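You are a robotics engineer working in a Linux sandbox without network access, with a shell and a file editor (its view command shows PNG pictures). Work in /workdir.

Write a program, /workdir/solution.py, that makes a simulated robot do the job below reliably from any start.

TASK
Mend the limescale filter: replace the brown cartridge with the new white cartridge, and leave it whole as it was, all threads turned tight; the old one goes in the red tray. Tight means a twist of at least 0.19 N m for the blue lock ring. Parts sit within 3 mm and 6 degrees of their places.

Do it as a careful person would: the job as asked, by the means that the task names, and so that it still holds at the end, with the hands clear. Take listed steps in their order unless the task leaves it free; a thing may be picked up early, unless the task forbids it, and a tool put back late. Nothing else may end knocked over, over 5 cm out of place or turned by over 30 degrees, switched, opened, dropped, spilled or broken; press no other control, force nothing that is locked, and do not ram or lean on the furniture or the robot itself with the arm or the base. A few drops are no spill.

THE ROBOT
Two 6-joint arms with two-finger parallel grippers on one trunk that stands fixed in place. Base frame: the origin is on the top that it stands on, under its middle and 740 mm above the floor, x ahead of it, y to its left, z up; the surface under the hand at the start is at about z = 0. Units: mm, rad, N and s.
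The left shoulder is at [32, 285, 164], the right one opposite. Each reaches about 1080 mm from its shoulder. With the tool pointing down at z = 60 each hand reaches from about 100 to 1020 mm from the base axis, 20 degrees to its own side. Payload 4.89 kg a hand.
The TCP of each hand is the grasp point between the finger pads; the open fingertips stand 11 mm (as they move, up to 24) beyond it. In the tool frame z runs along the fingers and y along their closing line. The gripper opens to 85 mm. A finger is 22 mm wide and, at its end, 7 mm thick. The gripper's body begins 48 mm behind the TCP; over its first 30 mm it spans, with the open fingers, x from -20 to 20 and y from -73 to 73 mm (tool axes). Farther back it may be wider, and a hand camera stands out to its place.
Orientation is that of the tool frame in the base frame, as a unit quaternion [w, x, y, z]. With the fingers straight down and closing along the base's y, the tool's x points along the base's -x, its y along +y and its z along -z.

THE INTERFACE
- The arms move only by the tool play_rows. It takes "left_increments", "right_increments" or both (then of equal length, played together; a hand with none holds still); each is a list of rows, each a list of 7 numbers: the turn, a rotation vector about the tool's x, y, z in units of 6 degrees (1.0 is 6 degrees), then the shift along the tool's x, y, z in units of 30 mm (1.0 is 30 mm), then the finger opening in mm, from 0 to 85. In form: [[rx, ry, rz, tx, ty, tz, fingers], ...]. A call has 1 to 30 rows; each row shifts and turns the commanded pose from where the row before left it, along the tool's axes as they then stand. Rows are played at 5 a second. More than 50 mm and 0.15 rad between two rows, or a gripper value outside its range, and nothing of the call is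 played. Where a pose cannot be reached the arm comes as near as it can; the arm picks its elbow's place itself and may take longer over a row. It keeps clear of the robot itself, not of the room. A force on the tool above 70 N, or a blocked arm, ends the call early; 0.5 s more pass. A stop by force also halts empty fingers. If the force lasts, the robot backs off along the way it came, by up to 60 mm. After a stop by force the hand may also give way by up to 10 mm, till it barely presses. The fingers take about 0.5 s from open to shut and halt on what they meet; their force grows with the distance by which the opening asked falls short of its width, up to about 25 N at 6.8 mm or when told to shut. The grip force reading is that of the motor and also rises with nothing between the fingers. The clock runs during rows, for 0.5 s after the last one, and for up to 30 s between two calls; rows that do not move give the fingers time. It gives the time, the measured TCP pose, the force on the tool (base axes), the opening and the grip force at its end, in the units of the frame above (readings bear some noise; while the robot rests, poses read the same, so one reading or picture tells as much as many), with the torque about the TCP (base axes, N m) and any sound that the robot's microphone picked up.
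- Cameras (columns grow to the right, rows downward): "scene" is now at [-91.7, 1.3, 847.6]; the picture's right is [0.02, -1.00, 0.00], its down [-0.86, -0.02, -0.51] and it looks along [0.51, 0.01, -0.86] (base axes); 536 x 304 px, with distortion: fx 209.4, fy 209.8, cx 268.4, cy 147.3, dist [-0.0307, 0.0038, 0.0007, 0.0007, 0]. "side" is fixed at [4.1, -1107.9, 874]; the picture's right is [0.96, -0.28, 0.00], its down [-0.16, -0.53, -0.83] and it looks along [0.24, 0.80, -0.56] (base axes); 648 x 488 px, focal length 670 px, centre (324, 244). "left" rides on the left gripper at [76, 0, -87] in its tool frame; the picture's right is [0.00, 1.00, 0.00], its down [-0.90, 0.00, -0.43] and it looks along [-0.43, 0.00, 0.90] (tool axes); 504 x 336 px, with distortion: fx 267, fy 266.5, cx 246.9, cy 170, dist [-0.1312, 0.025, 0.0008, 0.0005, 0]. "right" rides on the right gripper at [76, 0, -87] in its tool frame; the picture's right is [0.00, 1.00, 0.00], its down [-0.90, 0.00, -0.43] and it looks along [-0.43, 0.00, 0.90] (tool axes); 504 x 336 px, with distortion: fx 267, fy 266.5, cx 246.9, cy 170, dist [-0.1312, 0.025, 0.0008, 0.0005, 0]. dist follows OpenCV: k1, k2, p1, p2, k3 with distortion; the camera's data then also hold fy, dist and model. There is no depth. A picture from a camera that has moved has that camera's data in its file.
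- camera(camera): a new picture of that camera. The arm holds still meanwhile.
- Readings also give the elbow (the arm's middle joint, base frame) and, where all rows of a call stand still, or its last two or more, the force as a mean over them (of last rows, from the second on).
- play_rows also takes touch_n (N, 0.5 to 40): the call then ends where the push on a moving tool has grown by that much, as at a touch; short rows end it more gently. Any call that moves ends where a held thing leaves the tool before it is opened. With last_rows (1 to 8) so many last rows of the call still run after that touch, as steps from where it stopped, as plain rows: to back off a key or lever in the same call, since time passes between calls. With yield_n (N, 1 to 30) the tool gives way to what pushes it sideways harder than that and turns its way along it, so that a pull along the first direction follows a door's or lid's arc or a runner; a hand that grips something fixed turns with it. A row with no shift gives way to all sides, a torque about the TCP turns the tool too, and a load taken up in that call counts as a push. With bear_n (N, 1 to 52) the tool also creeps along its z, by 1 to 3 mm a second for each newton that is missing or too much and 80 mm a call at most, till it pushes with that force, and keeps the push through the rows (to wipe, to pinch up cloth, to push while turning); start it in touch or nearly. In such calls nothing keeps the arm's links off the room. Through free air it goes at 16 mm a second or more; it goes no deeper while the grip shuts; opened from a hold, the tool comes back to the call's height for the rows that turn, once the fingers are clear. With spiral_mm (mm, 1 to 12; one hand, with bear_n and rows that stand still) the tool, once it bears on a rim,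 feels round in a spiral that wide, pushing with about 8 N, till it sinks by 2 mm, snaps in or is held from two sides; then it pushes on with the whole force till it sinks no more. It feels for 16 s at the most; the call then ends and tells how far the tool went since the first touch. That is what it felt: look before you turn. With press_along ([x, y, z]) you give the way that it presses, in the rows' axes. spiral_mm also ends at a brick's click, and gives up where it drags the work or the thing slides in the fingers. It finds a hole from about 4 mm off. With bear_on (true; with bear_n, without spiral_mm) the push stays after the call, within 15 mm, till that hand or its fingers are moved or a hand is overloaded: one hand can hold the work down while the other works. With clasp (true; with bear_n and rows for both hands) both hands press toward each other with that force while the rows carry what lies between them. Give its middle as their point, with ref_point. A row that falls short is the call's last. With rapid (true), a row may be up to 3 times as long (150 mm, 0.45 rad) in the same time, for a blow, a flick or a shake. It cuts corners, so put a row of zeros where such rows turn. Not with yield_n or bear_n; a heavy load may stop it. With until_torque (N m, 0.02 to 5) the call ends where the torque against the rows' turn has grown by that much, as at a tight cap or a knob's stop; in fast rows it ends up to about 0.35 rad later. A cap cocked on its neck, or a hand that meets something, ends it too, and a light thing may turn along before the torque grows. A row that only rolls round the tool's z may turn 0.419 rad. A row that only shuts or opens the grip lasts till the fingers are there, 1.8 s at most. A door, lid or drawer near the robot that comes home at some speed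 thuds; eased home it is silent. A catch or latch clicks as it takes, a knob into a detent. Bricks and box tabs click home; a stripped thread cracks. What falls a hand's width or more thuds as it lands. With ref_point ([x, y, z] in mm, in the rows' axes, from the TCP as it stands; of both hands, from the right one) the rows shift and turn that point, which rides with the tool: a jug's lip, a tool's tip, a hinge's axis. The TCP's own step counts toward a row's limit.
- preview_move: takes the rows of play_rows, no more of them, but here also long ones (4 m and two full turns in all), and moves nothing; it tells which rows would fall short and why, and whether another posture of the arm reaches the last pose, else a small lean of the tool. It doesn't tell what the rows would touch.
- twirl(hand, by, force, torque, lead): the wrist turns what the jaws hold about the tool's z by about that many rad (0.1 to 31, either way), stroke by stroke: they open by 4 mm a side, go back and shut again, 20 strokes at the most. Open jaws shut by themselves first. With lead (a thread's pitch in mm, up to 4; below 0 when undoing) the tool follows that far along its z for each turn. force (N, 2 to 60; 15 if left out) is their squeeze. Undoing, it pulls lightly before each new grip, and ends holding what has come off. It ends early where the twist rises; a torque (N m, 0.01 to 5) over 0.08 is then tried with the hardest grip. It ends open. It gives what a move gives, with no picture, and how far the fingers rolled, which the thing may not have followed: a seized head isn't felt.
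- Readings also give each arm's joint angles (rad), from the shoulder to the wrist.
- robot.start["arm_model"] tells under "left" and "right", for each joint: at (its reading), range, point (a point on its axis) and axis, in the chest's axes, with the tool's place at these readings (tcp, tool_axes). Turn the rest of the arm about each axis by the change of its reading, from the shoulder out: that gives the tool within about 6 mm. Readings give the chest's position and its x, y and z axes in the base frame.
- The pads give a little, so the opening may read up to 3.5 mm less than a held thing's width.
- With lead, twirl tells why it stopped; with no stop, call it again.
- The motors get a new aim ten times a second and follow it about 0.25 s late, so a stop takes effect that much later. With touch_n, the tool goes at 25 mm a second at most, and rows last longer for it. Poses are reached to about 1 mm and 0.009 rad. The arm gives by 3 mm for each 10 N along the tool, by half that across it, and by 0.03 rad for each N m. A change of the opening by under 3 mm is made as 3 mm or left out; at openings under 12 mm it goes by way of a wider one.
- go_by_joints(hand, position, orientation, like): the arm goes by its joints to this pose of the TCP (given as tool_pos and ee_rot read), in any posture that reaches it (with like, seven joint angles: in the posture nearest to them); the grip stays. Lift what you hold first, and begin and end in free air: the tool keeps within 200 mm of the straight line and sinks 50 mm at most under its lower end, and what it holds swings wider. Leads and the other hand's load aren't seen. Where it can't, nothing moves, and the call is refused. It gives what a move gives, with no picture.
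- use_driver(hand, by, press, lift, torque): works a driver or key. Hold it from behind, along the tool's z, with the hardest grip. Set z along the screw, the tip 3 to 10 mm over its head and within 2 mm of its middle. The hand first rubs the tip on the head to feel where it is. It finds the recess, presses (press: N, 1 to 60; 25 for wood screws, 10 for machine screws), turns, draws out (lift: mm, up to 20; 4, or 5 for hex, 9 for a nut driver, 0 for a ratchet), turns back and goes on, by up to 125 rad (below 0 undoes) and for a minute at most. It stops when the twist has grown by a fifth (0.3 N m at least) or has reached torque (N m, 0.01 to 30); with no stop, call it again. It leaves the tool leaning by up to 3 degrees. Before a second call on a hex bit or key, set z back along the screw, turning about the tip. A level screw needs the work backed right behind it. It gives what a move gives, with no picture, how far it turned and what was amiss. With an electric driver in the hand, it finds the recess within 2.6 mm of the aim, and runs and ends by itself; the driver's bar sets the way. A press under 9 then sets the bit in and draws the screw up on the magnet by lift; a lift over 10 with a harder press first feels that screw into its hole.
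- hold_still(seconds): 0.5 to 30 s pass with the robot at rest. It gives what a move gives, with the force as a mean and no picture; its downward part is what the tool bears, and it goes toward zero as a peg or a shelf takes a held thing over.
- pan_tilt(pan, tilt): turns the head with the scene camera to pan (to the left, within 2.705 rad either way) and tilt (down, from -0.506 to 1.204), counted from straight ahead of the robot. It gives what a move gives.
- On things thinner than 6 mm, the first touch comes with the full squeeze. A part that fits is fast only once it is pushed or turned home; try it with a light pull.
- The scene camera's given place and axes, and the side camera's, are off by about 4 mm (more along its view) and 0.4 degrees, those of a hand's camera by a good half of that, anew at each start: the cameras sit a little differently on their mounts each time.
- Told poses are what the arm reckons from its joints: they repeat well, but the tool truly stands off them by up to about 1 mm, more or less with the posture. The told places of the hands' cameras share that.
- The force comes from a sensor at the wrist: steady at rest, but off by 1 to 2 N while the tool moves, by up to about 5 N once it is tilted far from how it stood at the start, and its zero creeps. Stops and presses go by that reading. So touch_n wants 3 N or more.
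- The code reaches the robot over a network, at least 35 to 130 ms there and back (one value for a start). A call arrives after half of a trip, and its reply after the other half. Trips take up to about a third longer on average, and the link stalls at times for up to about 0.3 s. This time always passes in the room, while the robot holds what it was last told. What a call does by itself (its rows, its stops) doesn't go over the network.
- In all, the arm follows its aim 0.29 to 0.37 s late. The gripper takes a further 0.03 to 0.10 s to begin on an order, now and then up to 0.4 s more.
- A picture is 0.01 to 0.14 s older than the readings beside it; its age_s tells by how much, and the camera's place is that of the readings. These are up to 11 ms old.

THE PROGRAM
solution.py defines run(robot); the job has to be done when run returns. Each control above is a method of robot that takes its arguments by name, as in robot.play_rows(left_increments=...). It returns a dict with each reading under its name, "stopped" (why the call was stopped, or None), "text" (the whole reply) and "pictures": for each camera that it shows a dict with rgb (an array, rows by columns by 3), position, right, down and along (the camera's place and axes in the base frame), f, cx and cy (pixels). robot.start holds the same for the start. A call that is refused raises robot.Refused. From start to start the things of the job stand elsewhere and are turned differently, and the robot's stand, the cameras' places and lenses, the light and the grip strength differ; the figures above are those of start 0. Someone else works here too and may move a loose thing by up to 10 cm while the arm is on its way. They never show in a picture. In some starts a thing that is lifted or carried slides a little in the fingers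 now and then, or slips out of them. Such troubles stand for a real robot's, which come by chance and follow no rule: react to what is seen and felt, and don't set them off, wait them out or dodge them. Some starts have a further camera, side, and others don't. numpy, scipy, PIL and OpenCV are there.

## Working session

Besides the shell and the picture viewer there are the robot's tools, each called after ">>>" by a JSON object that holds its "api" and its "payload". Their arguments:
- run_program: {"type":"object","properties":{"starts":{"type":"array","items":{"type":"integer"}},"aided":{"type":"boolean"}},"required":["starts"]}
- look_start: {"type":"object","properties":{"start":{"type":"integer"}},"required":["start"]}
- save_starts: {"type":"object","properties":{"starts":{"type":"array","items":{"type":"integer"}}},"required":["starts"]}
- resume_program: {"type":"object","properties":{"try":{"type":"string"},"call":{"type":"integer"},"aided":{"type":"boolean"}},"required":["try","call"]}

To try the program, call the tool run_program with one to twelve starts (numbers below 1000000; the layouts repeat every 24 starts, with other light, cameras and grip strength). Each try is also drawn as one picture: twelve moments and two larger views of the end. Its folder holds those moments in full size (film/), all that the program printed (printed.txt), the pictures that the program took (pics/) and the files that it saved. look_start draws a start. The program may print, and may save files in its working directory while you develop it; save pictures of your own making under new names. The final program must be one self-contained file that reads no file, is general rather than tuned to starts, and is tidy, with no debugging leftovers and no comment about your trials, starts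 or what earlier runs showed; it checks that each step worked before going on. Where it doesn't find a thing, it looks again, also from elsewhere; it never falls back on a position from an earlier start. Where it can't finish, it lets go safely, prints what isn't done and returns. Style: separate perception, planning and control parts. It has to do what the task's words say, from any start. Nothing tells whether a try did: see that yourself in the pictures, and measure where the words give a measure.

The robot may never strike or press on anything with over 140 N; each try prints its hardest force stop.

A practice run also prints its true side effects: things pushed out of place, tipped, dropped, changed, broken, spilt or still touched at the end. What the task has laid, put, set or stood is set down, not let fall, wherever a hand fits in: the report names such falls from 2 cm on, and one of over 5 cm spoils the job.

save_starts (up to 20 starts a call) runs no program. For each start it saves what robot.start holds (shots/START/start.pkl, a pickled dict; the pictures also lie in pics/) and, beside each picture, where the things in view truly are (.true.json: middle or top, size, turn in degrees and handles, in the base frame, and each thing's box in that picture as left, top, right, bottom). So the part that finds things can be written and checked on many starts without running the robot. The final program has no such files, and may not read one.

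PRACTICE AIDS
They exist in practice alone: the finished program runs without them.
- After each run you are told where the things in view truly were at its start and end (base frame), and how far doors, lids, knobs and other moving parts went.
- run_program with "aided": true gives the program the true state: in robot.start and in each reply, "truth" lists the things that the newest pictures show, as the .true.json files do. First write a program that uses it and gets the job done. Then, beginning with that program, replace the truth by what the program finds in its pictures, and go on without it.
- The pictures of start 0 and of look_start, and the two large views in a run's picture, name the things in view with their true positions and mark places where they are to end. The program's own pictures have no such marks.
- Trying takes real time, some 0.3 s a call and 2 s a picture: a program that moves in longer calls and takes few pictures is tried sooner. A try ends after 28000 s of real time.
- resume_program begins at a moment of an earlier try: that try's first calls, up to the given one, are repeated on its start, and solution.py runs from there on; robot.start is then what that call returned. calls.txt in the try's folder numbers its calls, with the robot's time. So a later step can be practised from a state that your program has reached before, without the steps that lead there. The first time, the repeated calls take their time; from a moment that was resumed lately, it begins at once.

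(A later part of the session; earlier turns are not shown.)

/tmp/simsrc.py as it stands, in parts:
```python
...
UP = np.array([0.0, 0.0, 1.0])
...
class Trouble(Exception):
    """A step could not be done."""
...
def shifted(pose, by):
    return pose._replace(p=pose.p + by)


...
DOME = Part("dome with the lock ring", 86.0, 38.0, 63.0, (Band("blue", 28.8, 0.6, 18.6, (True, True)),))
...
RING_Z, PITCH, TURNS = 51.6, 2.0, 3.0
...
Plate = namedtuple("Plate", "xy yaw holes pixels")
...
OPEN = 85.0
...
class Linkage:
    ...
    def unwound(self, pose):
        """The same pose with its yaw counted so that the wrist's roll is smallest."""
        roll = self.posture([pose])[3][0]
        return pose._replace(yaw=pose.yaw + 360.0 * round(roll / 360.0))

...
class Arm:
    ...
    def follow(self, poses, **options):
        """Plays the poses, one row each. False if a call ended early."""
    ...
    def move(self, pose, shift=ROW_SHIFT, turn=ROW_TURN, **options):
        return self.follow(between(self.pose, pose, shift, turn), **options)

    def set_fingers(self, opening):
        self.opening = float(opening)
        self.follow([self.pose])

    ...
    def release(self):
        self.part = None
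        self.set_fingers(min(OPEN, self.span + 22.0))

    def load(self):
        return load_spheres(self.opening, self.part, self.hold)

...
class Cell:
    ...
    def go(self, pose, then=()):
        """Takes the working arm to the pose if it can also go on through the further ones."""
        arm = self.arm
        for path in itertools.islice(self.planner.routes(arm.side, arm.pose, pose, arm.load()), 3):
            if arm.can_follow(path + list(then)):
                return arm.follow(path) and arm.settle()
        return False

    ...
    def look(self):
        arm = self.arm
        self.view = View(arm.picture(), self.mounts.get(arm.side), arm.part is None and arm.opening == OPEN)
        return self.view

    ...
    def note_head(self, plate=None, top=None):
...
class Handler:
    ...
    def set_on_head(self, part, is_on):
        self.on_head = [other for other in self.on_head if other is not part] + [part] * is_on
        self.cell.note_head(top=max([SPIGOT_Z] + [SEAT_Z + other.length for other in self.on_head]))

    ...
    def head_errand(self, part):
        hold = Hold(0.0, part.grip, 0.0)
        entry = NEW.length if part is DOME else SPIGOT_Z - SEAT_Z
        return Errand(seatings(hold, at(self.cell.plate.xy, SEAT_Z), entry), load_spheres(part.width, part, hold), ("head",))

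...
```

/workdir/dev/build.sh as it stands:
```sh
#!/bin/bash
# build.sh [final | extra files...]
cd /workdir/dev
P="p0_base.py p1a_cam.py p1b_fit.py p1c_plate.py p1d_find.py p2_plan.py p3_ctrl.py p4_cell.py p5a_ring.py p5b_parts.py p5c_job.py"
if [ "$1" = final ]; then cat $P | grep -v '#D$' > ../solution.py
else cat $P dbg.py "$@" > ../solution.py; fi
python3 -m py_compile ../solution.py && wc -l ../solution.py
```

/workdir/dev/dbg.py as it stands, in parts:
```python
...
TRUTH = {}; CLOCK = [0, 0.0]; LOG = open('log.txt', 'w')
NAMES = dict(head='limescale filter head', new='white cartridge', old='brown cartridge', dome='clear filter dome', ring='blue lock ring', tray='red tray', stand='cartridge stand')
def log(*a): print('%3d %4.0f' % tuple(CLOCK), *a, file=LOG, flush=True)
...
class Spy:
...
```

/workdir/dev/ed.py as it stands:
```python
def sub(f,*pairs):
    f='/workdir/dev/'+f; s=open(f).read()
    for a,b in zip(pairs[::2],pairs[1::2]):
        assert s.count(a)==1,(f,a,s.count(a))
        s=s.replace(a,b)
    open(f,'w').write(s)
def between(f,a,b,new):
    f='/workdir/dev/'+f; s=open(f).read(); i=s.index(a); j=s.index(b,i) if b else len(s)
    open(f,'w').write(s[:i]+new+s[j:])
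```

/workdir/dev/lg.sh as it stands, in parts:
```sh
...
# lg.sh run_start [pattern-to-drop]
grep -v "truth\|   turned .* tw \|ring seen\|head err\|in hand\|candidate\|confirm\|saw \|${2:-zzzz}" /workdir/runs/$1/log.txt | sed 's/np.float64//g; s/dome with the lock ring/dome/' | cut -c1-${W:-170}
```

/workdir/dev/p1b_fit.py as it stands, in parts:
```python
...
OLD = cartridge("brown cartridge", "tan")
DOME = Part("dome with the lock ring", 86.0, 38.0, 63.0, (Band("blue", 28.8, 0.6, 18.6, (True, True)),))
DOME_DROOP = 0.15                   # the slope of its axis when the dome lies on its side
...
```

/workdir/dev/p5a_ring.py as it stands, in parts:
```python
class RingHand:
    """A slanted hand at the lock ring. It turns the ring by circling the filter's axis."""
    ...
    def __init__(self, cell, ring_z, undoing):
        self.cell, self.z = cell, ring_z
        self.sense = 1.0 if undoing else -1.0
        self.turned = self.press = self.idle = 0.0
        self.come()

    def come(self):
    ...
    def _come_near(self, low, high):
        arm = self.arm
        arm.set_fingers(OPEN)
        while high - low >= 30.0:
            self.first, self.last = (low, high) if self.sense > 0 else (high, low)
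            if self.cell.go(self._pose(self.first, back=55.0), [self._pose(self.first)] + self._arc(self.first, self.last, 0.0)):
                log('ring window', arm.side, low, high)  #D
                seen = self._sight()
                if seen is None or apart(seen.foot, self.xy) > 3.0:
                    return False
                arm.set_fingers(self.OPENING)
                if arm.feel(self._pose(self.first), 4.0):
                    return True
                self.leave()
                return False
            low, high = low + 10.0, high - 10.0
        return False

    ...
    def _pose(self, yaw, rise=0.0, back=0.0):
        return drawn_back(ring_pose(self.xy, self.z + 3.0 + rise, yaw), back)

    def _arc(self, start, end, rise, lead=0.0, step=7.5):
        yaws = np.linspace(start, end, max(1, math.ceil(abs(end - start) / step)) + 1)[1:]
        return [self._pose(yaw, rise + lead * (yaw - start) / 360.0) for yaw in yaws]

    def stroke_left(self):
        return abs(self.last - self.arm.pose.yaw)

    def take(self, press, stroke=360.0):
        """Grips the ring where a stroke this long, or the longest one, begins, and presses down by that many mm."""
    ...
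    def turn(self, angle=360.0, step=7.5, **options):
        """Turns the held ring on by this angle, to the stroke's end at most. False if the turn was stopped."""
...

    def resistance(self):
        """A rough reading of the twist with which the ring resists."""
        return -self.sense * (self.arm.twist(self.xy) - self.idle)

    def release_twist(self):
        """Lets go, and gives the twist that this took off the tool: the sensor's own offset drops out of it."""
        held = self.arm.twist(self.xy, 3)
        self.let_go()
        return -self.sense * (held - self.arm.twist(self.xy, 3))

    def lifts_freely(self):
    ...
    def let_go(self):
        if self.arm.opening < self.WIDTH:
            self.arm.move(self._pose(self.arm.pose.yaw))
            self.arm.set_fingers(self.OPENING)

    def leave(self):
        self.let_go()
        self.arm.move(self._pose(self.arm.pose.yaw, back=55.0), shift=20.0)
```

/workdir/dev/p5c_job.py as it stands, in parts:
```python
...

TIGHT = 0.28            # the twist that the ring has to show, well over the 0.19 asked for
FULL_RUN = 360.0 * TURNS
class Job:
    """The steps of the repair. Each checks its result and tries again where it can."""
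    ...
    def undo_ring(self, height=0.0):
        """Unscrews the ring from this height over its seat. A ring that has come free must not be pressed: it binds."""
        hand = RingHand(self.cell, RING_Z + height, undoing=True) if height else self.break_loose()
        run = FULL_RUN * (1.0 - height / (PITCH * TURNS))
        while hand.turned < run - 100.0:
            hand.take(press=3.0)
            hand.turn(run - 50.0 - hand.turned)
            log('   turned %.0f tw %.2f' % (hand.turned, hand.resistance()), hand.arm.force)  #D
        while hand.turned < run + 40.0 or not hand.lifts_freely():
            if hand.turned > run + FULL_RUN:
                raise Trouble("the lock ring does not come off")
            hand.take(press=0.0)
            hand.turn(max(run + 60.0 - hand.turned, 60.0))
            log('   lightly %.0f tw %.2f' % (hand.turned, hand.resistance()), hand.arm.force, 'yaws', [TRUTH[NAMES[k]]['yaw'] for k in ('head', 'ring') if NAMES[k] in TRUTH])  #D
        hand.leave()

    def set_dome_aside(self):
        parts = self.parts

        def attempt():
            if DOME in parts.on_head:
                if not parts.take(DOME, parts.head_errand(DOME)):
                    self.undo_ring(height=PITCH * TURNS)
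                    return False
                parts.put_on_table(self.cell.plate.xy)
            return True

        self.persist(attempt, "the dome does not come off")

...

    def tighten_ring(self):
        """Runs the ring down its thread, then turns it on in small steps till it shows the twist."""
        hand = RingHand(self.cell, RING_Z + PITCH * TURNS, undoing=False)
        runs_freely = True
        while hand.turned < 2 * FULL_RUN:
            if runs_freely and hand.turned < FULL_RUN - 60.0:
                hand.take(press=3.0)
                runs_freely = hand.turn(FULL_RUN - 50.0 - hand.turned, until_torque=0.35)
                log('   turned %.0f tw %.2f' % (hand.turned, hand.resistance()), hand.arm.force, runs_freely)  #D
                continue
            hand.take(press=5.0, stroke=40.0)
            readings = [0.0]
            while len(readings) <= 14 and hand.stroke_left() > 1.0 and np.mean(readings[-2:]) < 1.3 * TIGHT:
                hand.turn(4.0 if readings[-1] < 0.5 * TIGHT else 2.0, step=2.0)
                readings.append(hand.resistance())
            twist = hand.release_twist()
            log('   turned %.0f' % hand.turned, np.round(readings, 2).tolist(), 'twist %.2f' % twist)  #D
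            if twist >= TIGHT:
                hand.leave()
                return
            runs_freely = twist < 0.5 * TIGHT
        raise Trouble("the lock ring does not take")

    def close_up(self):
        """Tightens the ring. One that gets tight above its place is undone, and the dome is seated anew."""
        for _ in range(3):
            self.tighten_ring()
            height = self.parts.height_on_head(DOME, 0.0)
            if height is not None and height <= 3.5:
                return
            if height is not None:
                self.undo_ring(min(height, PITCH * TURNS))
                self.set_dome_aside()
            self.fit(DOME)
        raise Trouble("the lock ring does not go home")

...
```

```bash
cd /workdir && for s in 47 63 66 57 61 58; do echo "#### $s"; grep -E "truth limescale filter head|==|head turned|loose\?|INJECT|SLIPPED|stuck|lightly|pull|twist|on head. dome" runs/027_start$s/log.txt | sed 's/np.float64//g; s/dome with the lock ring/dome/' | cut -c1-150; done
```

```text
#### 47
  0    0 == find the parts
112  146 == undo the lock ring
162  204    loose? twist= 0.01
232  336    lightly 1140 tw 0.10 [-3.1 -4.4 -2.6] yaws [-135.0, -73.0]
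237  341    pull 0.8
238  342 == set the dome aside
251  362 INJECT stop  dome row 2 of 5 [237.7  82.9 171.4] hold [-0.3 63.4 -0.2  0. ]
252  365       truth limescale filter head [235.0, 82.0, 29.0] yaw -134.0 tilt 0
253  366 SLIPPED dome [237.7  82.  201.4]
260  375    on head? dome 6.8 sup 0.54
270  388 stuck [-0.1 -0.1 -0.8] [234.5  82.5 111.5]
292  416    lightly 60 tw 0.25 [-0.4  0.1 -3.6] yaws [-78.0, -14.0]
297  421    pull 0.6
310  441 SLIPPED dome [234.8  83.6 201.2]
315  448    on head? dome 6.0 sup 0.62
327  464 stuck [ 0.2 -0.5 -0.5] [234.5  83.5 110.4]
349  490    lightly 60 tw -0.20 [-0.3  0.7 -4.1] yaws [-78.0, 47.0]
354  495    pull 0.6
369  516 INJECT stop  dome row 6 of 9 [364.8  83.  152.2] hold [ 0.4 63.5 -0.1  0. ]
371  524 SLIPPED dome [365.5  82.8 103.2]
376  532    on head? dome 5.0 sup 0.00
381  536    on head? dome 5.0 sup 0.00
392  546 == put the brown cartridge in the red tray
403  560 INJECT stop  brown cartridge row 2 of 13 [246.    4.1 136. ] hold [-0.4 58.5  0.1  0. ]
405  564 SLIPPED brown cartridge [249.4 -49.1 135.5]
469  645 == fit the white cartridge
527  738 == put the dome back
578  834    on head? dome 5.9 sup 0.62
578  834 == tighten the lock ring
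623  886    turned 135 [0.0, 0.13, 0.15, 0.14, 0.12, 0.09, 0.08, 0.05, 0.04, 0.03, -0.05, -0.1, -0.09, -0.07] twist 0.03
657  930    turned 256 [0.0, -0.04, 0.09, 0.02, 0.11, 0.03, 0.03, 0.02, 0.02, 0.09, 0.0, -0.03, -0.03, -0.04, -0.03] twist 0.07
691  975    turned 391 [0.0, 0.11, 0.03, -0.0, 0.06, 0.0, -0.06, -0.02, -0.09, -0.07, -0.13, -0.12, -0.26, -0.25, -0.16] twist 0.03
725 1018    turned 526 [0.0, 0.05, 0.04, 0.03, 0.03, 0.11, 0.06, 0.0, -0.08, 0.03, -0.09, -0.17, -0.21, -0.16, -0.17] twist 0.05
759 1063    turned 651 [0.0, 0.08, 0.1, 0.1, 0.16, 0.1, 0.08, 0.09, 0.06, 0.0, 0.04, -0.01, -0.01, -0.09, -0.08] twist 0.04
793 1107    turned 781 [0.0, 0.01, 0.11, 0.09, -0.02, -0.08, -0.06, -0.05, -0.05, -0.03, -0.11, -0.08, -0.11, -0.19, -0.22] twist 0.04
827 1152    turned 904 [0.0, 0.06, 0.16, 0.07, 0.08, 0.07, 0.09, 0.03, 0.03, 0.03, 0.07, -0.09, -0.08, -0.04, -0.11] twist -0.00
857 1191    turned 1038 [0.0, -0.03, -0.01, -0.01, -0.02, -0.08, -0.16, -0.15, -0.12, -0.26, -0.22] twist 0.02
884 1224    turned 1084 [0.0, -0.04, -0.12, 0.03, -0.06, -0.0, 0.08, 0.04, 0.12, 0.17, 0.16, 0.24, 0.28, 0.27, 0.31] twist 0.25
898 1239    turned 1090 [0.0, 0.43, 0.36] twist 0.35
905 1246    on head? dome 0.6 sup 0.65
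905 1246 == clear the hands
#### 63
  0    0 == find the parts
136  168 == undo the lock ring
184  224    loose? twist= 0.12
254  354    lightly 1140 tw -0.02 [-1.3 -4.1 -3.7] yaws [-81.0, -22.0]
257  357       truth limescale filter head [307.0, -37.0, 29.0] yaw -81.0 tilt 0
259  359    pull 1.5
260  360 == set the dome aside
271  378 INJECT stop  dome row 1 of 5 [307.  -36.7 156.6] hold [-0.5 63.1 -0.2  0. ]
273  382 SLIPPED dome [306.6 -37.1 185.3]
280  391    on head? dome 4.9 sup 0.65
288  402 stuck [-0.8  0.  -1.4] [306.5 -36.5 111. ]
306  426    lightly 60 tw 0.07 [-0.6  0.8 -1.1] yaws [-26.0, 34.0]
311  431    pull 0.1
325  452 INJECT stop  dome row 3 of 5 [306.4 -36.5 186.2] hold [ 0.2 63.3 -0.1  0. ]
327  456 SLIPPED dome [306.5 -36.1 201.4]
332  463    on head? dome 6.7 sup 0.65
344  478 stuck [-0.8  0.2 -1.1] [306.4 -36.2 110.2]
362  501    lightly 60 tw -0.02 [-0.6  1.3 -1.8] yaws [30.0, 90.0]
367  506    pull 0.8
381  527 INJECT stop  dome row 4 of 5 [306.5 -36.  201. ] hold [-0.1 63.1  0.   0. ]
383  531 SLIPPED dome [306.3 -36.7 200.9]
390  540    on head? dome 6.8 sup 0.62
398  551 stuck [-0.4  0.3 -1.5] [306.9 -35.8 110.5]
418  575    lightly 60 tw 0.04 [-0.3  1.2 -1.2] yaws [30.0, 150.0]
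423  580    pull 0.0
448  618 == put the brown cartridge in the red tray
479  656 == fit the white cartridge
557  781 == put the dome back
579  815    on head? dome 7.4 sup 0.69
579  815 == tighten the lock ring
622  872    turned 184 [0.0, 0.04, 0.05, 0.05, -0.01, -0.02, -0.02, -0.03, -0.03, -0.03, -0.09, -0.02, -0.04, 0.0, -0.06] twist 0.04
657  918    turned 368 [0.0, 0.06, 0.02, -0.04, -0.03, 0.03, -0.04, -0.03, -0.08, -0.07, -0.07, -0.05, -0.04, -0.01, -0.05] twist 0.06
692  965    turned 557 [0.0, 0.14, 0.07, 0.04, 0.02, 0.0, 0.01, -0.03, -0.05, 0.03, -0.03, -0.03, -0.02, -0.08, 0.02] twist 0.03
727 1012    turned 729 [0.0, 0.05, 0.01, -0.0, -0.06, -0.02, -0.05, -0.02, -0.03, -0.03, -0.06, -0.07, -0.09, -0.16, -0.08] twist 0.06
762 1060    turned 907 [0.0, 0.07, -0.0, -0.0, -0.03, -0.01, -0.04, -0.01, -0.06, -0.11, -0.04, -0.06, -0.07, -0.09, -0.05] twist 0.06
797 1106    turned 1081 [0.0, 0.08, 0.12, 0.06, -0.02, 0.05, -0.04, -0.02, -0.06, -0.09, -0.08, 0.0, 0.06, 0.14, 0.16] twist 0.20
816 1126    turned 1097 [0.0, 0.3, 0.29, 0.32, 0.35, 0.35, 0.34, 0.49] twist 0.45
823 1133    on head? dome 1.7 sup 0.62
823 1133 == clear the hands
#### 66
  0    0 == find the parts
105  139 == undo the lock ring
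149  191    loose? twist= 0.13
219  326    lightly 1140 tw -0.36 [-4.7 -4.9  2.7] yaws [-36.0, 22.0]
224  331    pull 1.5
225  333 == set the dome aside
234  349 INJECT stop  dome row 1 of 5 [225.   39.8 156.6] hold [-0.3 63.2 -0.2  0. ]
236  352 SLIPPED dome [224.4  40.1 186.2]
241  359    on head? dome 7.8 sup 0.52
249  371 stuck [-0.7 -0.5  1.1] [224.5  39.5 111.3]
271  399    lightly 60 tw -0.30 [-2.8  1.7  2.6] yaws [5.0, 68.0]
276  404    pull 0.8
297  438 == put the brown cartridge in the red tray
326  476 == fit the white cartridge
354  515 == put the dome back
363  528 INJECT stop  dome row 0 of 3 [385.4  39.9  76.3] hold [-0.4 62.9  0.1  0. ]
366  532 INJECT stop  dome row 0 of 3 [385.4  39.9 116. ] hold [ -0.5 102.1  -0.4   0. ]
368  536 SLIPPED dome [384.9  40.1 142.3]
375  546    on head? dome 5.0 sup 0.00
380  551    on head? dome 5.0 sup 0.00
412  594    on head? dome 5.6 sup 0.58
412  594 == tighten the lock ring
510  759    turned 1080 [0.0, -0.01, 0.08, -0.03, 0.02, -0.05, -0.07, -0.04, -0.05, 0.06, 0.08, 0.15, 0.21, 0.16, 0.23] twist 0.26
525  778    turned 1086 [0.0, 0.43, 0.37] twist 0.33
530  784    on head? dome 1.2 sup 0.58
530  784 == clear the hands
#### 57
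  0    0 == find the parts
126  162 == undo the lock ring
170  215    loose? twist= 0.11
240  346    lightly 1110 tw 0.25 [ 1.3 -5.7 -2. ] yaws [-97.0, -74.0]
248  359    lightly 1170 tw -0.19 [ 2.5  0.  -0.8] yaws [-97.0, -12.0]
253  364    pull 0.7
254  366 == set the dome aside
265  384 INJECT stop  dome row 0 of 5 [129.7 -24.1 141.8] hold [ 0.1 63.4  0.1  0. ]
267  387 SLIPPED dome [129.5 -24.9 171.7]
274  396    on head? dome 6.5 sup 0.60
282  408 stuck [ 0.5 -0.4 -1.2] [129.7 -24.7 111. ]
302  432    lightly 60 tw -0.21 [ 2.6  1.  -0.5] yaws [-97.0, 46.0]
307  437    pull 0.8
321  458 INJECT stop  dome row 4 of 5 [129.3 -24.  201. ] hold [ 0.3 63.2 -0.1  0. ]
323  462 SLIPPED dome [129.5 -24.2 200.8]
328  469    on head? dome 6.6 sup 0.62
336  481 stuck [-0.4 -0.6 -0.6] [129.7 -23.7 111.2]
354  503    lightly 60 tw -0.18 [1.8 0.4 0.1] yaws [-97.0, 100.0]
359  508    pull 0.7
369  526 INJECT stop  dome row 1 of 5 [129.6 -24.2 156.6] hold [ 0.2 63.   0.1  0. ]
371  529 SLIPPED dome [129.9 -23.7 186.4]
378  538    on head? dome 6.3 sup 0.65
390  554 stuck [-0.1 -0.9 -0.1] [129.6 -24.5 110.9]
408  576    lightly 60 tw -0.20 [1.9 0.6 0.4] yaws [-97.0, 160.0]
413  581    pull 0.1
434  614 == put the brown cartridge in the red tray
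467  654 == fit the white cartridge
491  685 == put the dome back
513  719    on head? dome 6.7 sup 0.60
513  719 == tighten the lock ring
553  768    turned 128 [0.0, 0.0, 0.05, -0.01, -0.06, -0.02, -0.03, -0.07, -0.1, -0.13, -0.21, -0.24, -0.27] twist 0.03
587  811    turned 244 [0.0, 0.07, 0.12, 0.01, 0.12, 0.16, 0.1, 0.15, 0.12, 0.14, 0.07, 0.05, 0.02, 0.02, 0.0] twist 0.04
621  854    turned 366 [0.0, 0.05, 0.06, 0.08, 0.09, 0.08, 0.07, 0.11, 0.04, 0.08, 0.06, 0.04, -0.09, 0.01, -0.03] twist 0.04
655  897    turned 494 [0.0, -0.02, 0.08, 0.05, -0.01, 0.03, 0.02, -0.05, -0.04, 0.01, -0.06, -0.12, -0.1, -0.12, -0.2] twist 0.02
689  941    turned 619 [0.0, -0.02, 0.04, 0.09, -0.01, 0.0, 0.07, 0.09, 0.01, -0.01, -0.09, -0.02, -0.04, -0.13, -0.13] twist -0.02
723  986    turned 746 [0.0, 0.03, 0.07, 0.04, 0.06, 0.13, 0.06, 0.07, 0.1, 0.01, 0.03, -0.03, -0.04, -0.14, -0.14] twist 0.03
757 1028    turned 846 [0.0, 0.12, 0.12, 0.1, 0.15, 0.16, 0.24, 0.13, 0.18, 0.19, 0.18, 0.13, 0.18, 0.21, 0.15] twist 0.07
791 1070    turned 964 [0.0, 0.12, 0.13, 0.16, 0.05, 0.16, 0.15, 0.16, 0.16, 0.11, 0.05, 0.12, 0.09, 0.03, -0.03] twist 0.04
825 1112    turned 1068 [0.0, 0.08, 0.15, 0.12, 0.17, 0.14, 0.16, 0.14, 0.16, 0.12, 0.2, 0.22, 0.26, 0.21, 0.24] twist 0.22
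841 1131    turned 1076 [0.0, 0.33, 0.37, 0.41] twist 0.27
856 1148    turned 1084 [0.0, 0.28, 0.32, 0.41] twist 0.31
863 1156    on head? dome 2.0 sup 0.58
863 1156 == clear the hands
#### 61
  0    0 == find the parts
157  213 == undo the lock ring
202  268    loose? twist= 0.03
272  395    lightly 1140 tw -0.05 [ 0.4  2.  -1.1] yaws [-115.0, -55.0]
277  401    pull 0.9
278  402 == set the dome aside
300  437 == put the brown cartridge in the red tray
333  479 == fit the white cartridge
351  502 INJECT stop  white cartridge row 1 of 4 [238.   94.3 140.3] hold [ 0.1 58.3  0.2  0. ]
353  506 SLIPPED white cartridge [218.7  82.4 124.7]
380  537 INJECT stop  white cartridge row 2 of 5 [325.5  66.   61.2] hold [ 4.3 37.5 91.2 90. ]
383  540 INJECT stop  white cartridge row 6 of 10 [442.6  65.  130. ] hold [ 4.3 37.5 91.2 90. ]
432  614 == put the dome back
462  657    on head? dome 5.0 sup 0.65
462  657 == tighten the lock ring
560  817    turned 1080 [0.0, -0.0, 0.0, 0.02, -0.1, -0.0, -0.04, -0.03, 0.1, 0.1, 0.12, 0.16, 0.15, 0.12, 0.28] twist 0.35
567  825    on head? dome 0.9 sup 0.71
567  825 == clear the hands
#### 58
  0    0 == find the parts
123  153 == undo the lock ring
170  203    loose? twist= 0.05
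256  348    lightly 1135 tw 0.32 [ 6.1 -3.   3. ] yaws [-35.0, 20.0]
261  353    pull 0.5
262  354 == set the dome aside
282  386 == put the brown cartridge in the red tray
313  425 == fit the white cartridge
324  441 INJECT stop  white cartridge row 0 of 3 [293.7 229.4  79.5] hold [-0.3 58.1  0.1  0. ]
326  445 SLIPPED white cartridge [293.6 228.9 108.2]
367  492 == put the dome back
378  507 INJECT stop  dome row 2 of 3 [429.3   7.9 103.2] hold [ 0.3 62.8 -0.   0. ]
388  517 INJECT stop  dome row 2 of 9 [382.5   9.6 258.7] hold [  0.3 100.7  -0.7   0. ]
390  524 SLIPPED dome [431.    9.  259.1]
395  532    on head? dome 5.0 sup 0.00
398  535    on head? dome 5.0 sup 0.00
435  580    on head? dome 6.4 sup 0.69
435  580 == tighten the lock ring
555  762    turned 1082 [0.0, -0.01, -0.05, -0.06, -0.05, -0.1, -0.09, -0.16, -0.1, -0.01, -0.01, 0.1, 0.19, 0.19, 0.19] twist 0.29
560  767    on head? dome 1.4 sup 0.65
560  767 == clear the hands
```

```bash
cd /workdir && for s in 027_start47 027_start63 027_start57 027_start66 026_start45 026_start35 026_start43; do echo "## $s"; sed -n '/== tighten/,$p' runs/$s/log.txt | grep -E "turned .* tw |ring window" | sed 's/np.float64//g' | cut -c1-150 | head -7; done; grep -c "" runs/027_start47/calls.txt; sed -n 586,596p runs/027_start47/calls.txt
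```

```text
## 027_start47
588  844 ring window left -90.0 45.0
596  856    turned 85 tw 0.18 [-0.3  2.  -3.4] False
629  898    turned 200 tw 0.20 [-1.4  2.1 -3.5] False
663  943    turned 337 tw 0.21 [ 0.2  2.1 -3.8] False
697  987    turned 472 tw 0.21 [-0.1  2.3 -3.1] False
731 1030    turned 597 tw 0.19 [-0.3  2.1 -3.4] False
765 1075    turned 725 tw 0.34 [-0.5  2.8 -3.1] False
## 027_start63
585  822 ring window right -52.5 82.5
593  836    turned 128 tw 0.29 [2.6 1.4 3.5] False
628  883    turned 312 tw 0.25 [2.7 1.9 3.5] False
663  930    turned 501 tw 0.26 [3.2 1.1 3.3] False
698  977    turned 673 tw 0.18 [3.2 1.7 3.4] False
733 1024    turned 851 tw 0.21 [2.8 2.1 4.7] False
768 1071    turned 1027 tw 0.23 [2.8 1.5 3.6] False
## 027_start57
519  725 ring window left -90.0 37.5
527  738    turned 82 tw 0.53 [2.3 1.9 1.3] False
559  779    turned 194 tw 0.46 [2.3 1.7 0.5] False
593  823    turned 310 tw 0.36 [2.8 0.7 1. ] False
627  866    turned 440 tw 0.53 [2.2 2.1 1.2] False
661  909    turned 563 tw 0.49 [2.8 1.  0.4] False
695  954    turned 692 tw 0.41 [2.5 1.1 1. ] False
## 027_start66
418  603 ring window left -93.75 41.25
426  616    turned 135 tw -0.32 [-4.9  2.9 13.7] True
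434  633    turned 270 tw -0.27 [-4.8  2.8 13.4] True
442  648    turned 405 tw -0.22 [-4.4  3.5 13.6] True
450  664    turned 540 tw -0.23 [-4.4  2.7 16.8] True
458  679    turned 675 tw -0.13 [-4.1  5.8 13.7] True
466  695    turned 810 tw -0.26 [-2.2  5.5 13.5] True
## 026_start45
497  667 ring window left -82.5 52.5
505  680    turned 93 tw -0.23 [-2.4  0.7  8.1] False
539  723    turned 232 tw -0.23 [-1.5  0.5  8. ] False
574  770    turned 373 tw -0.24 [-2.7  0.4  6.9] False
608  813    turned 510 tw -0.24 [-2.4  0.3  8. ] False
642  855    turned 636 tw -0.21 [-1.6  0.4  8.2] False
676  896    turned 759 tw -0.29 [-1.6 -0.2  7.5] False
## 026_start35
391  550 ring window left 0.0 127.5
399  564    turned 128 tw 0.12 [-5.6  4.1  7.1] True
407  580    turned 255 tw 0.23 [-2.4  7.   7.9] True
415  595    turned 382 tw 0.18 [-0.4  6.1  3.5] True
423  611    turned 510 tw 0.24 [-3.1  7.2  7.1] True
431  627    turned 638 tw 0.23 [0.6 6.6 6.3] True
439  642    turned 765 tw 0.18 [0.  5.7 6.2] True
## 026_start43
542  723 ring window left -7.5 120.0
550  737    turned 128 tw -0.18 [-1.8  3.4 11.9] True
558  752    turned 255 tw -0.01 [-3.   3.9 13.3] True
566  767    turned 382 tw -0.10 [-1.9  4.5 15.4] True
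574  781    turned 510 tw -0.11 [-2.   3.3 11.1] True
582  796    turned 638 tw -0.23 [-2.5  1.3 11.9] True
590  811    turned 765 tw -0.14 [-1.7  2.  12. ] True
911
586 841.5 s play_rows
587 842.6 s hold_still
588 843.5 s play_rows
589 843.6 s camera
590 844.8 s play_rows
591 848.3 s play_rows
592 849.4 s hold_still
593 850.5 s hold_still
594 852.2 s play_rows
595 853.1 s play_rows
596 856.5 s play_rows
```

```bash
cd /workdir/dev && python3 - <<'EOF'
from ed import *
sub('p5c_job.py','TIGHT = 0.28 ','TIGHT = 0.33 ')
between('p5c_job.py','    def tighten_ring(self):','    def close_up','''    def tighten_ring(self):
        """Runs the ring down its thread, then turns it on in small steps till it shows the twist."""
        hand = RingHand(self.cell, RING_Z + PITCH * TURNS, undoing=False)
        twist, press = 0.0, 5.0
        while twist < TIGHT:
            if hand.turned > 2 * FULL_RUN:
                raise Trouble("the lock ring does not take")
            if twist < 0.5 * TIGHT and hand.turned < FULL_RUN - 60.0:
                hand.take(press=3.0)
                ran_freely = hand.turn(FULL_RUN - 50.0 - hand.turned, until_torque=0.35)
                twist = 0.0 if ran_freely else hand.release_twist()
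                log('   turned %.0f tw %.2f' % (hand.turned, twist), hand.arm.force, ran_freely)  #D
            else:
                press = min(press + 1.5 * (twist > 0.5 * TIGHT), 11.0)      # holds the head ever faster
                twist = hand.ease_on(press, TIGHT)
        hand.leave()

''')
sub('p5a_ring.py','''    def resistance(self):''','''    def ease_on(self, press, wanted):
        """One stroke in small steps, ended once the twist seems over the wanted one. Gives the twist reached."""
        self.take(press, stroke=40.0)
        readings = [0.0]
        while len(readings) <= 14 and self.stroke_left() > 1.0 and np.mean(readings[-2:]) < 1.2 * wanted:
            self.turn(4.0 if readings[-1] < 0.5 * wanted else 2.0, step=2.0)
            readings.append(self.resistance())
        twist = self.release_twist()
        log('   turned %.0f' % self.turned, np.round(readings, 2).tolist(), 'twist %.2f' % twist)  #D
        return twist

    def resistance(self):''')
EOF
cat > x4.py <<'EOF'

def run(robot):
    robot = Spy(robot); job = Job(robot); cell, parts = job.cell, job.parts
    cell.arm = min(cell.arms.values(), key=lambda a: a.place[2])
    other = [a for a in cell.arms.values() if a is not cell.arm][0]
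    other.pose = cell.planner.links[other.side].unwound(other.pose); cell.arm.pose = cell.planner.links[cell.arm.side].unwound(cell.arm.pose)
    cell.arm.set_fingers(OPEN)
    cell.note_head(Plate(np.array([306.5, -36.5]), -81.0, None, None))
    def yaws(tag):
        cell.look(); log(tag, [(TRUTH[NAMES[k]]['yaw'], TRUTH[NAMES[k]]['centre'][2]) for k in ('head', 'ring')])
    for variant in 'abacab':
        for _ in range(3):
            if not parts.take(DOME, parts.head_errand(DOME)): break
            arm = cell.arm; arm.move(shifted(arm.pose, -45 * UP)); arm.release(); arm.move(shifted(arm.pose, 40 * UP)); parts.set_on_head(DOME, True); log('dropped')
        hand = RingHand(cell, RING_Z + 6, undoing=True); yaws('VARIANT ' + variant)
        if variant == 'a':
            hand.take(0.0); hand.turn(40.0); hand.let_go() if 0 else None
        if variant == 'a':
            yaws('  back 40'); log('  free?', hand.lifts_freely())
        if variant == 'b':
            hand.arm.follow(hand._arc(hand.arm.pose.yaw, hand.first + 50, 0.0)); hand.take(2.0, stroke=1.0)
            hand.arm.follow(hand._arc(hand.arm.pose.yaw, hand.first, -2.0)); yaws('  fwd 50')
            hand.take(0.0); hand.turn(100.0); yaws('  back 100'); log('  free?', hand.lifts_freely())
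        if variant == 'c':
            hand.take(0.0); log('  free?', hand.lifts_freely()); yaws('  pulled')
            hand.take(-2.0); hand.turn(15.0, step=3.0); yaws('  back 15'); log('  free?', hand.lifts_freely())
        hand.leave()
EOF
./build.sh x4.py; sed -n 284,293p ../runs/027_start63/calls.txt
```

```text
2060 ../solution.py
284 393.4 s play_rows
285 395.1 s play_rows
286 398.2 s play_rows
287 400.0 s play_rows
288 402.0 s play_rows
289 402.9 s play_rows
290 404.0 s play_rows
291 405.1 s play_rows
292 406.2 s play_rows
293 406.3 s preview_move
```

>>> {"api": "resume_program", "payload": {"try": "027_start63", "call": 291, "aided": true}}

```text
start 63: the program ran to its end; ended at 822 s after 339 calls; force stops 0; side effects: none; picture: runs/028_start63/film.png
truly, at the start (base frame, mm): limescale filter head middle [306.0, -38.0, 29.0], turned -82.0 degrees; white cartridge middle [228.0, 228.0, 14.0], turned 68.0 degrees; clear filter dome middle [306.0, -38.0, 85.0], turned -82.0 degrees; blue lock ring middle [306.0, -38.0, 52.0], turned -82.0 degrees; brown cartridge middle [306.0, -38.0, 80.0], turned -82.0 degrees; scale scrap top [292.0, -271.0, 4.0], turned -107.0 degrees; limescale filter leaflet middle [627.0, -422.0, 133.0], turned -87.0 degrees; blue pyjama top middle [599.0, 368.0, 23.0], its own corners (two of the hem, then the upper outer ends) [[510.0, 348.0, 2.0], [580.0, 289.0, 15.0], [654.0, 280.0, 11.0], [564.0, 469.0, 1.0]], the middle of its top edge [706.0, 334.0, 14.0], 24% lying open; cartridge stand middle [311.0, 171.0, 10.0], turned -105.0 degrees; red tray middle [292.0, -271.0, 15.0], turned -107.0 degrees
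truly, at the end (base frame, mm): limescale filter head middle [304.0, -36.0, 29.0], turned 27.0 degrees; white cartridge middle [228.0, 228.0, 14.0], turned 68.0 degrees; clear filter dome middle [304.0, -35.0, 85.0], turned 13.0 degrees; blue lock ring middle [304.0, -36.0, 57.0], turned -161.0 degrees; brown cartridge middle [304.0, -35.0, 80.0], turned 27.0 degrees; scale scrap top [292.0, -271.0, 4.0], turned -107.0 degrees; cartridge stand middle [311.0, 171.0, 10.0], turned -105.0 degrees; red tray middle [292.0, -271.0, 15.0], turned -107.0 degrees; yellow soap middle [75.0, 95.0, 11.0], turned -81.0 degrees; muddy handkerchief middle [-203.0, -832.0, 21.0], its own corners [[-83.0, -752.0, 21.0], [-276.0, -712.0, 21.0], [-317.0, -907.0, 21.0], [-124.0, -947.0, 21.0]], 100% lying open
```

```bash
cd /workdir && grep -E "VARIANT|back|fwd|free|pull|stuck|dropped" runs/028_start63/log.txt | cut -c1-120
```

```text
 30  442 stuck [-0.8  0.2 -1.8] [307.2 -37.1 111.1]
 44  457 VARIANT a [(-81.0, 29.0), (-24.0, 57.0)]
 50  464   back 40 [(-46.0, 29.0), (15.0, 57.0)]
 55  469    pull -0.0
 55  469   free? True
 70  492 dropped
 79  504 stuck [-0.4 -0.6 -2.2] [306.4 -37.4 111. ]
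 93  519 VARIANT b [(-45.0, 29.0), (20.0, 57.0)]
100  527   fwd 50 [(-45.0, 29.0), (-31.0, 57.0)]
108  538   back 100 [(-45.0, 29.0), (69.0, 58.0)]
113  543    pull 0.5
113  543   free? True
128  565 dropped
137  577 stuck [-1.   0.1 -0.1] [305.9 -36.3 111.2]
151  593 VARIANT a [(-45.0, 29.0), (70.0, 57.0)]
157  600   back 40 [(-9.0, 29.0), (109.0, 58.0)]
162  606    pull 0.4
162  606   free? True
179  631 dropped
190  645 stuck [-0.4 -0.9 -1.9] [304.7 -35.2 110.4]
204  660 VARIANT c [(-9.0, 29.0), (103.0, 57.0)]
213  669    pull 0.5
213  669   free? True
214  669   pulled [(-9.0, 29.0), (103.0, 57.0)]
220  675   back 15 [(-9.0, 29.0), (118.0, 59.0)]
225  680    pull 0.9
225  680   free? True
240  703 dropped
249  715 stuck [-0.2  1.1 -1.5] [305.  -35.6 111.2]
263  729 VARIANT a [(-9.0, 29.0), (117.0, 57.0)]
269  736   back 40 [(27.0, 29.0), (153.0, 57.0)]
274  742    pull 0.7
274  742   free? True
289  764 dropped
300  778 stuck [-0.2  0.6 -1.2] [304.2 -34.5 110.7]
318  797 VARIANT b [(27.0, 29.0), (149.0, 57.0)]
325  806   fwd 50 [(27.0, 29.0), (99.0, 57.0)]
333  816   back 100 [(27.0, 29.0), (-160.0, 58.0)]
338  821    pull 0.9
338  821   free? True
```

```bash
cd /workdir/dev && python3 - <<'EOF'
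from ed import *
between('p5c_job.py','        while hand.turned < run - 100.0:','    def set_dome_aside','''        hand.turn_to(run - 50.0, press=3.0)
        for more in np.arange(60.0 if run else 0.0, FULL_RUN, 120.0):
            hand.turn_to(run + more, press=0.0)
            if hand.lifts_freely():
                return hand.leave()
        raise Trouble("the lock ring does not come off")

''')
sub('p5a_ring.py','''    def ease_on(self''','''    def turn_to(self, goal, press):
        """Turns the ring, stroke by stroke, till about this angle has been turned in all."""
        while self.turned < goal - 20.0:
            self.take(press)
            self.turn(goal - self.turned)
            log('   turned %.0f tw %.2f' % (self.turned, self.resistance()), self.arm.force, 'yaws', [TRUTH[NAMES[k]]['yaw'] for k in ('head', 'ring') if NAMES[k] in TRUTH])  #D

    def ease_on(self''','''        arm = self.arm
        arm.move(self._pose(arm.pose.yaw, 2.5))
''','''        """Pulls lightly on the ring and lets go. True if the thread did not hold it."""
        if self.arm.opening > self.WIDTH:
            self.take(press=0.0, stroke=0.0)
        arm = self.arm
        arm.move(self._pose(arm.pose.yaw, 2.5))
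''','''        for _ in range(3):
            arm = self.arm
            self.let_go()
            went = self.stroke_left() >= min(stroke, abs(self.last - self.first) - 0.1) or arm.follow(self._arc(arm.pose.yaw, self.first, 0.0))
''','''        self.grips += 1
        if self.grips > 90:
            raise Trouble("the lock ring does not follow the hand")
        for _ in range(3):
            arm = self.arm
            self.let_go()
            has_room = self.stroke_left() >= min(stroke, abs(self.last - self.first) - 0.1)
            went = has_room or arm.follow(self._arc(arm.pose.yaw, self.first, 0.0))
''','''        self.turned = self.press = self.idle = 0.0
''','''        self.turned = self.press = self.idle = 0.0
        self.grips = 0
''')
EOF
./build.sh; OMP_NUM_THREADS=1 python3 sim.py 0 10 0.04 0.02 | cut -c1-300; cat p5c_job.py | sed -n 38,90p
```

```text
2043 ../solution.py
0 ok  356 calls 486s cpu 2s
1 ok  392 calls 505s cpu 1s
2 ok  437 calls 571s cpu 3s
3 ok  443 calls 540s cpu 2s
4 ok  358 calls 487s cpu 2s
5 ok  341 calls 471s cpu 1s
6 ok  403 calls 529s cpu 6s
7 ok  364 calls 498s cpu 2s
8 ok  377 calls 522s cpu 2s
9 ok  372 calls 504s cpu 2s
bad 0

    def take_stock(self):
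        self.cell.wake()
        self.cell.survey()
        self.cell.find_head()
        self.parts.find_part(NEW)
        self.parts.find_tray()

    def break_loose(self):
        """Turns the ring off its seat. A head that turns along is turned back, and then held down harder."""
        cell = self.cell
        for press in (6.0, 9.0, 12.0):
            hand = RingHand(cell, RING_Z, undoing=True)
            yaw = cell.plate.yaw
            hand.take(press)
            log('F', hand.arm.force, 'w', hand.arm.width)  #D
            hand.turn(8.0, step=2.0)
            log('   break %.2f' % hand.resistance(), hand.arm.force)  #D
            hand.turn(22.0)
            twist = hand.release_twist()
            log('   loose? twist= %.2f' % twist)  #D
            if twist < 0.18:
                return hand
            hand.leave()
            cell.find_head()
            log('   head turned %.1f' % (cell.plate.yaw - yaw))  #D
            if cell.plate.yaw - yaw < 10.0:
                return RingHand(cell, RING_Z, undoing=True)
            hand = RingHand(cell, RING_Z, undoing=False)
            hand.take(press=0.0)
            hand.turn(cell.plate.yaw - yaw, step=3.0)
            hand.leave()
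        raise Trouble("the head turns along with the lock ring")

    def undo_ring(self, height=0.0):
        """Unscrews the ring from this height over its seat. A ring that has come free must not be pressed: it binds."""
        hand = RingHand(self.cell, RING_Z + height, undoing=True) if height else self.break_loose()
        run = FULL_RUN * (1.0 - height / (PITCH * TURNS))
        hand.turn_to(run - 50.0, press=3.0)
        for more in np.arange(60.0 if run else 0.0, FULL_RUN, 120.0):
            hand.turn_to(run + more, press=0.0)
            if hand.lifts_freely():
                return hand.leave()
        raise Trouble("the lock ring does not come off")

    def set_dome_aside(self):
        parts = self.parts

        def attempt():
            if DOME in parts.on_head:
                if not parts.take(DOME, parts.head_errand(DOME)):
                    self.undo_ring(height=PITCH * TURNS)
                    return False
```

```bash
cd /workdir && for d in runs/02[2-7]_start*; do [ -f $d/log.txt ] || continue; a=$(sed '/gripped white/,$d' $d/log.txt | grep -E "truth (white|red tray|cartridge stand|limescale filter leaflet|yellow)" | head -2 | cut -c1-90); [ -n "$a" ] && echo "$d $a"; done; grep -l "confirm" runs/02[2-7]_start*/log.txt | wc -l; grep -hE "truth (red tray|cartridge stand|limescale filter leaflet|yellow)" runs/02[2-7]_start*/log.txt | head
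```

```text
runs/025_start35 438  612       truth red tray [282.0, -259.0, 15.0] yaw -97.0 tilt 0
451  625       truth red tray [283.0, -257.0, 15.0] yaw -96.0 tilt 0
runs/027_start63 511  718       truth white cartridge [174.0, 220.0, 14.0] yaw -98.0 tilt 90
31
438  612       truth red tray [282.0, -259.0, 15.0] yaw -97.0 tilt 0
451  625       truth red tray [283.0, -257.0, 15.0] yaw -96.0 tilt 0
462  637       truth red tray [283.0, -255.0, 15.0] yaw -95.0 tilt 0
521  728       truth limescale filter leaflet [524.0, -353.0, 133.0] yaw -98.0 tilt 0
399  568       truth limescale filter leaflet [507.0, -303.0, 133.0] yaw -102.0 tilt 0
```

```bash
cd /workdir && sed -n '/== fit the white/,/== put the dome back/p' runs/027_start63/log.txt | sed 's/np.float64//g' | cut -c1-170 | head -40; grep -B6 -A3 "truth limescale filter leaflet" runs/02[2-7]_start*/log.txt | sed 's/np.float64//g; s/.log.txt//; s/dome with the lock ring/dome/' | cut -c1-170
```

```text
479  656 == fit the white cartridge
485  679       settle [-0.3 -2.6  0.5]
491  696       settle [-0.3  0.4  2. ]
509  712 calibrated right 5 [-0.75, -1.13, 0.25, 0.06, 0.05, -0.01] worst 0.20 err [-1.3 -0.1]
511  718       truth white cartridge [174.0, 220.0, 14.0] yaw -98.0 tilt 90
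512  718 saw white cartridge err [-0.2 -0.7  0. ] support 0.82
515  720 saw white cartridge err [ 0.6 -1.1 -0.5] support 0.77
521  730 gripped white cartridge right w 27.7 yaw -8 [14.4 62.4 59.9  0. ] F [-2.   0.8 -1.5] off [ 0.1  0.7 -0.1]
522  732       truth white cartridge [175.0, 220.0, 89.0] yaw -98.0 tilt 90
523  732 in hand white cartridge [14.4 62.4 59.9  0. ] -> [13.7 62.3 59.2  0. ] true centre [-14.5   0.9  23.9]
523  732 spot [162.3 213.9   0. ]
525  740       truth white cartridge [163.0, 215.0, 79.0] yaw -103.0 tilt 0
528  742 in hand white cartridge [14.4 62.4 59.9  0. ] -> [13.6 60.9 59.5  0. ] true centre [-12.8   0.6  23.9]
529  743       truth white cartridge [163.0, 214.0, 64.0] yaw -103.0 tilt 0
530  747       truth white cartridge [163.0, 214.0, 38.0] yaw -103.0 tilt 0
530  747 set down white cartridge True dz -1.0 [3.2 1.4 5.2]
536  753 saw white cartridge err [-0.8 -0.7 -0.9] support 0.94
540  761 gripped white cartridge right w 27.7 yaw -15 [ 0.  58.2  0.4  0. ] F [0.2 0.5 0.4] off [-0.2 -0.1  0.2]
541  762       truth white cartridge [163.0, 214.0, 78.0] yaw -103.0 tilt 1
542  762 in hand white cartridge [ 0.  58.2  0.4  0. ] -> [ 0.2 57.9  0.8  0. ] true centre [-0.7  0.9 19.2]
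544  766       truth white cartridge [350.0, -49.0, 136.0] yaw -103.0 tilt 0
547  768 in hand white cartridge [ 0.  58.2  0.4  0. ] -> [ 0.7 57.4  1.1  0. ] true centre [-0.9  0.  19.3]
547  768 head err [-1.3  0.1] yaw 29.6 4
548  770       truth white cartridge [307.0, -36.0, 105.0] yaw -103.0 tilt 0
551  776       truth white cartridge [306.0, -36.0, 80.0] yaw -103.0 tilt 0
551  776 lower white cartridge short -0.8 F [0.2 0.7 0.8]
557  781    on head? white cartridge -0.7 sup 0.60
557  781 == put the dome back
runs/026_start41-516  721       truth white cartridge [466.0, 75.0, 77.0] yaw 137.0 tilt 0
runs/026_start41-518  723       truth white cartridge [466.0, 75.0, 77.0] yaw 135.0 tilt 4
runs/026_start41-519  723 in hand white cartridge [13.7 62.9 60.1  0. ] -> [14.8 61.3 64.3  0. ] true centre [-15.3   0.1  24.5]
runs/026_start41-519  723    hold changed [13.7 62.9 60.1  0. ] [14.8 61.3 64.3  0. ]
runs/026_start41-520  725       truth white cartridge [465.0, 76.0, 62.0] yaw 135.0 tilt 0
runs/026_start41-521  728       truth white cartridge [465.0, 76.0, 38.0] yaw 135.0 tilt 0
runs/026_start41:521  728       truth limescale filter leaflet [524.0, -353.0, 133.0] yaw -98.0 tilt 0
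runs/026_start41-521  728 set down white cartridge True dz 1.1 [-1.   0.9  1.4]
runs/026_start41-529  737 saw white cartridge err [0.7 0.9 1.2] support 0.93
runs/026_start41-535  747 gripped white cartridge right w 26.9 yaw -90 [-0.6 58.7  0.9  0. ] F [ 1.   0.1 -0.8] off [-0.4  0.8  0.7]
--
runs/027_start61-387  549       truth white cartridge [443.0, 64.0, 56.0] yaw 104.0 tilt 89
runs/027_start61-387  549 in hand white cartridge [ 4.3 37.5 91.2 90. ] -> None true centre [ 1.5 -0.   2.5]
runs/027_start61-388  550       truth white cartridge [442.0, 64.0, 40.0] yaw 104.0 tilt 90
runs/027_start61-389  554       truth white cartridge [443.0, 64.0, 14.0] yaw 104.0 tilt 90
runs/027_start61-389  554 set down white cartridge True dz -1.6 [0.4 0.5 0.5]
runs/027_start61-396  562 saw white cartridge err [-1.1 -0.4  0.2] support 0.84
runs/027_start61:399  568       truth limescale filter leaflet [507.0, -303.0, 133.0] yaw -102.0 tilt 0
runs/027_start61-400  569 gripped white cartridge right w 27.3 yaw 195 [14.6 62.7 59.3  0. ] F [ 0.5  2.3 -0.2] off [ 0.2 -0.1  0.1]
runs/027_start61-401  571       truth white cartridge [443.0, 63.0, 89.0] yaw 105.0 tilt 90
runs/027_start61-402  571 in hand white cartridge [14.6 62.7 59.3  0. ] -> [14.8 61.9 59.4  0. ] true centre [-12.3  -0.   25. ]
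```

```bash
cd /workdir && python3 - <<'EOF'
import json,glob
for k in (17,13):
    for f in sorted(glob.glob('shots/%d/pics/*.true.json'%k)):
        j=json.load(open(f))
        for t in (j if isinstance(j,list) else j.get('things',[])):
            if 'leaflet' in t['name']: print(k,f[-20:],t)
EOF
grep -n "" runs/027_start61/log.txt | sed -n '/ 35[0-9] /,/ 41[0-9] /p' | sed 's/np.float64//g' | cut -c1-150 | grep -v "truth white" | head -40; ls runs/027_start61/film; ls runs/027_start61/pics | grep png | awk -F_ '$1>370 && $1<430' | tr '\n' ' '
```

```text
17 s/000_left.true.json {'name': 'limescale filter leaflet', 'centre': [521.0, -353.0, 133.0], 'size': [420.0, 193.0, 265.0], 'yaw': -98.0, 'tilt': 0, 'foot_top_z': [0.0, 265.0], 'box': [-22, 8, 116, 202]}
17 /000_right.true.json {'name': 'limescale filter leaflet', 'centre': [521.0, -353.0, 133.0], 'size': [420.0, 193.0, 265.0], 'yaw': -98.0, 'tilt': 0, 'foot_top_z': [0.0, 265.0], 'box': [-19, 23, 484, 269]}
17 /000_scene.true.json {'name': 'limescale filter leaflet', 'centre': [521.0, -353.0, 133.0], 'size': [420.0, 193.0, 265.0], 'yaw': -98.0, 'tilt': 0, 'foot_top_z': [0.0, 265.0], 'box': [194, -10, 310, 99]}
17 s/000_side.true.json {'name': 'limescale filter leaflet', 'centre': [521.0, -353.0, 133.0], 'size': [420.0, 193.0, 265.0], 'yaw': -98.0, 'tilt': 0, 'foot_top_z': [0.0, 265.0], 'box': [313, 26, 466, 228]}
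13 s/000_left.true.json {'name': 'limescale filter leaflet', 'centre': [506.0, -298.0, 133.0], 'size': [420.0, 193.0, 265.0], 'yaw': -101.0, 'tilt': 0, 'foot_top_z': [0.0, 265.0]}
13 /000_right.true.json {'name': 'limescale filter leaflet', 'centre': [506.0, -298.0, 133.0], 'size': [420.0, 193.0, 265.0], 'yaw': -101.0, 'tilt': 0, 'foot_top_z': [0.0, 265.0], 'box': [-22, -20, 233, 233]}
13 /000_scene.true.json {'name': 'limescale filter leaflet', 'centre': [506.0, -298.0, 133.0], 'size': [420.0, 193.0, 265.0], 'yaw': -101.0, 'tilt': 0, 'foot_top_z': [0.0, 265.0], 'box': [278, 9, 418, 107]}
13 s/000_side.true.json {'name': 'limescale filter leaflet', 'centre': [506.0, -298.0, 133.0], 'size': [420.0, 193.0, 265.0], 'yaw': -101.0, 'tilt': 0, 'foot_top_z': [0.0, 265.0], 'box': [380, 213, 499, 364]}
29:248  354    turned 840 tw 0.05 [-1.5  0.9  8.9]
30:256  370    turned 975 tw 0.03 [-1.2 -1.9  9.9]
31:264  383    turned 1030 tw 0.08 [-1.4 -1.4 12.6]
32:272  395    lightly 1140 tw -0.05 [ 0.4  2.  -1.1] yaws [-115.0, -55.0]
33:273  396       truth blue lock ring [219.0, 83.0, 59.0] yaw -55.0 tilt 0
34:275  398       truth blue lock ring [219.0, 83.0, 57.0] yaw -55.0 tilt 0
35:277  401    pull 0.9
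36:278  402 == set the dome aside
37:284  408 head err [-0.4 -0.1] yaw 65.6 3
38:288  417 gripped dome with the lock ring right w 37.7 yaw 30 [-0.2 63.   0.2  0. ] F [ 0.  -0.1  0.6] off [-0.3  0.1  0. ]
00_0s.png
01_46s.png
02_67s.png
03_115s.png
04_142s.png
05_208s.png
06_259s.png
07_360s.png
08_446s.png
09_614s.png
10_724s.png
11_844s.png
373_right.png 378_right.png 387_right.png 392_right.png 399_right.png 402_right.png 405_right.png 410_right.png 416_right.png 
```

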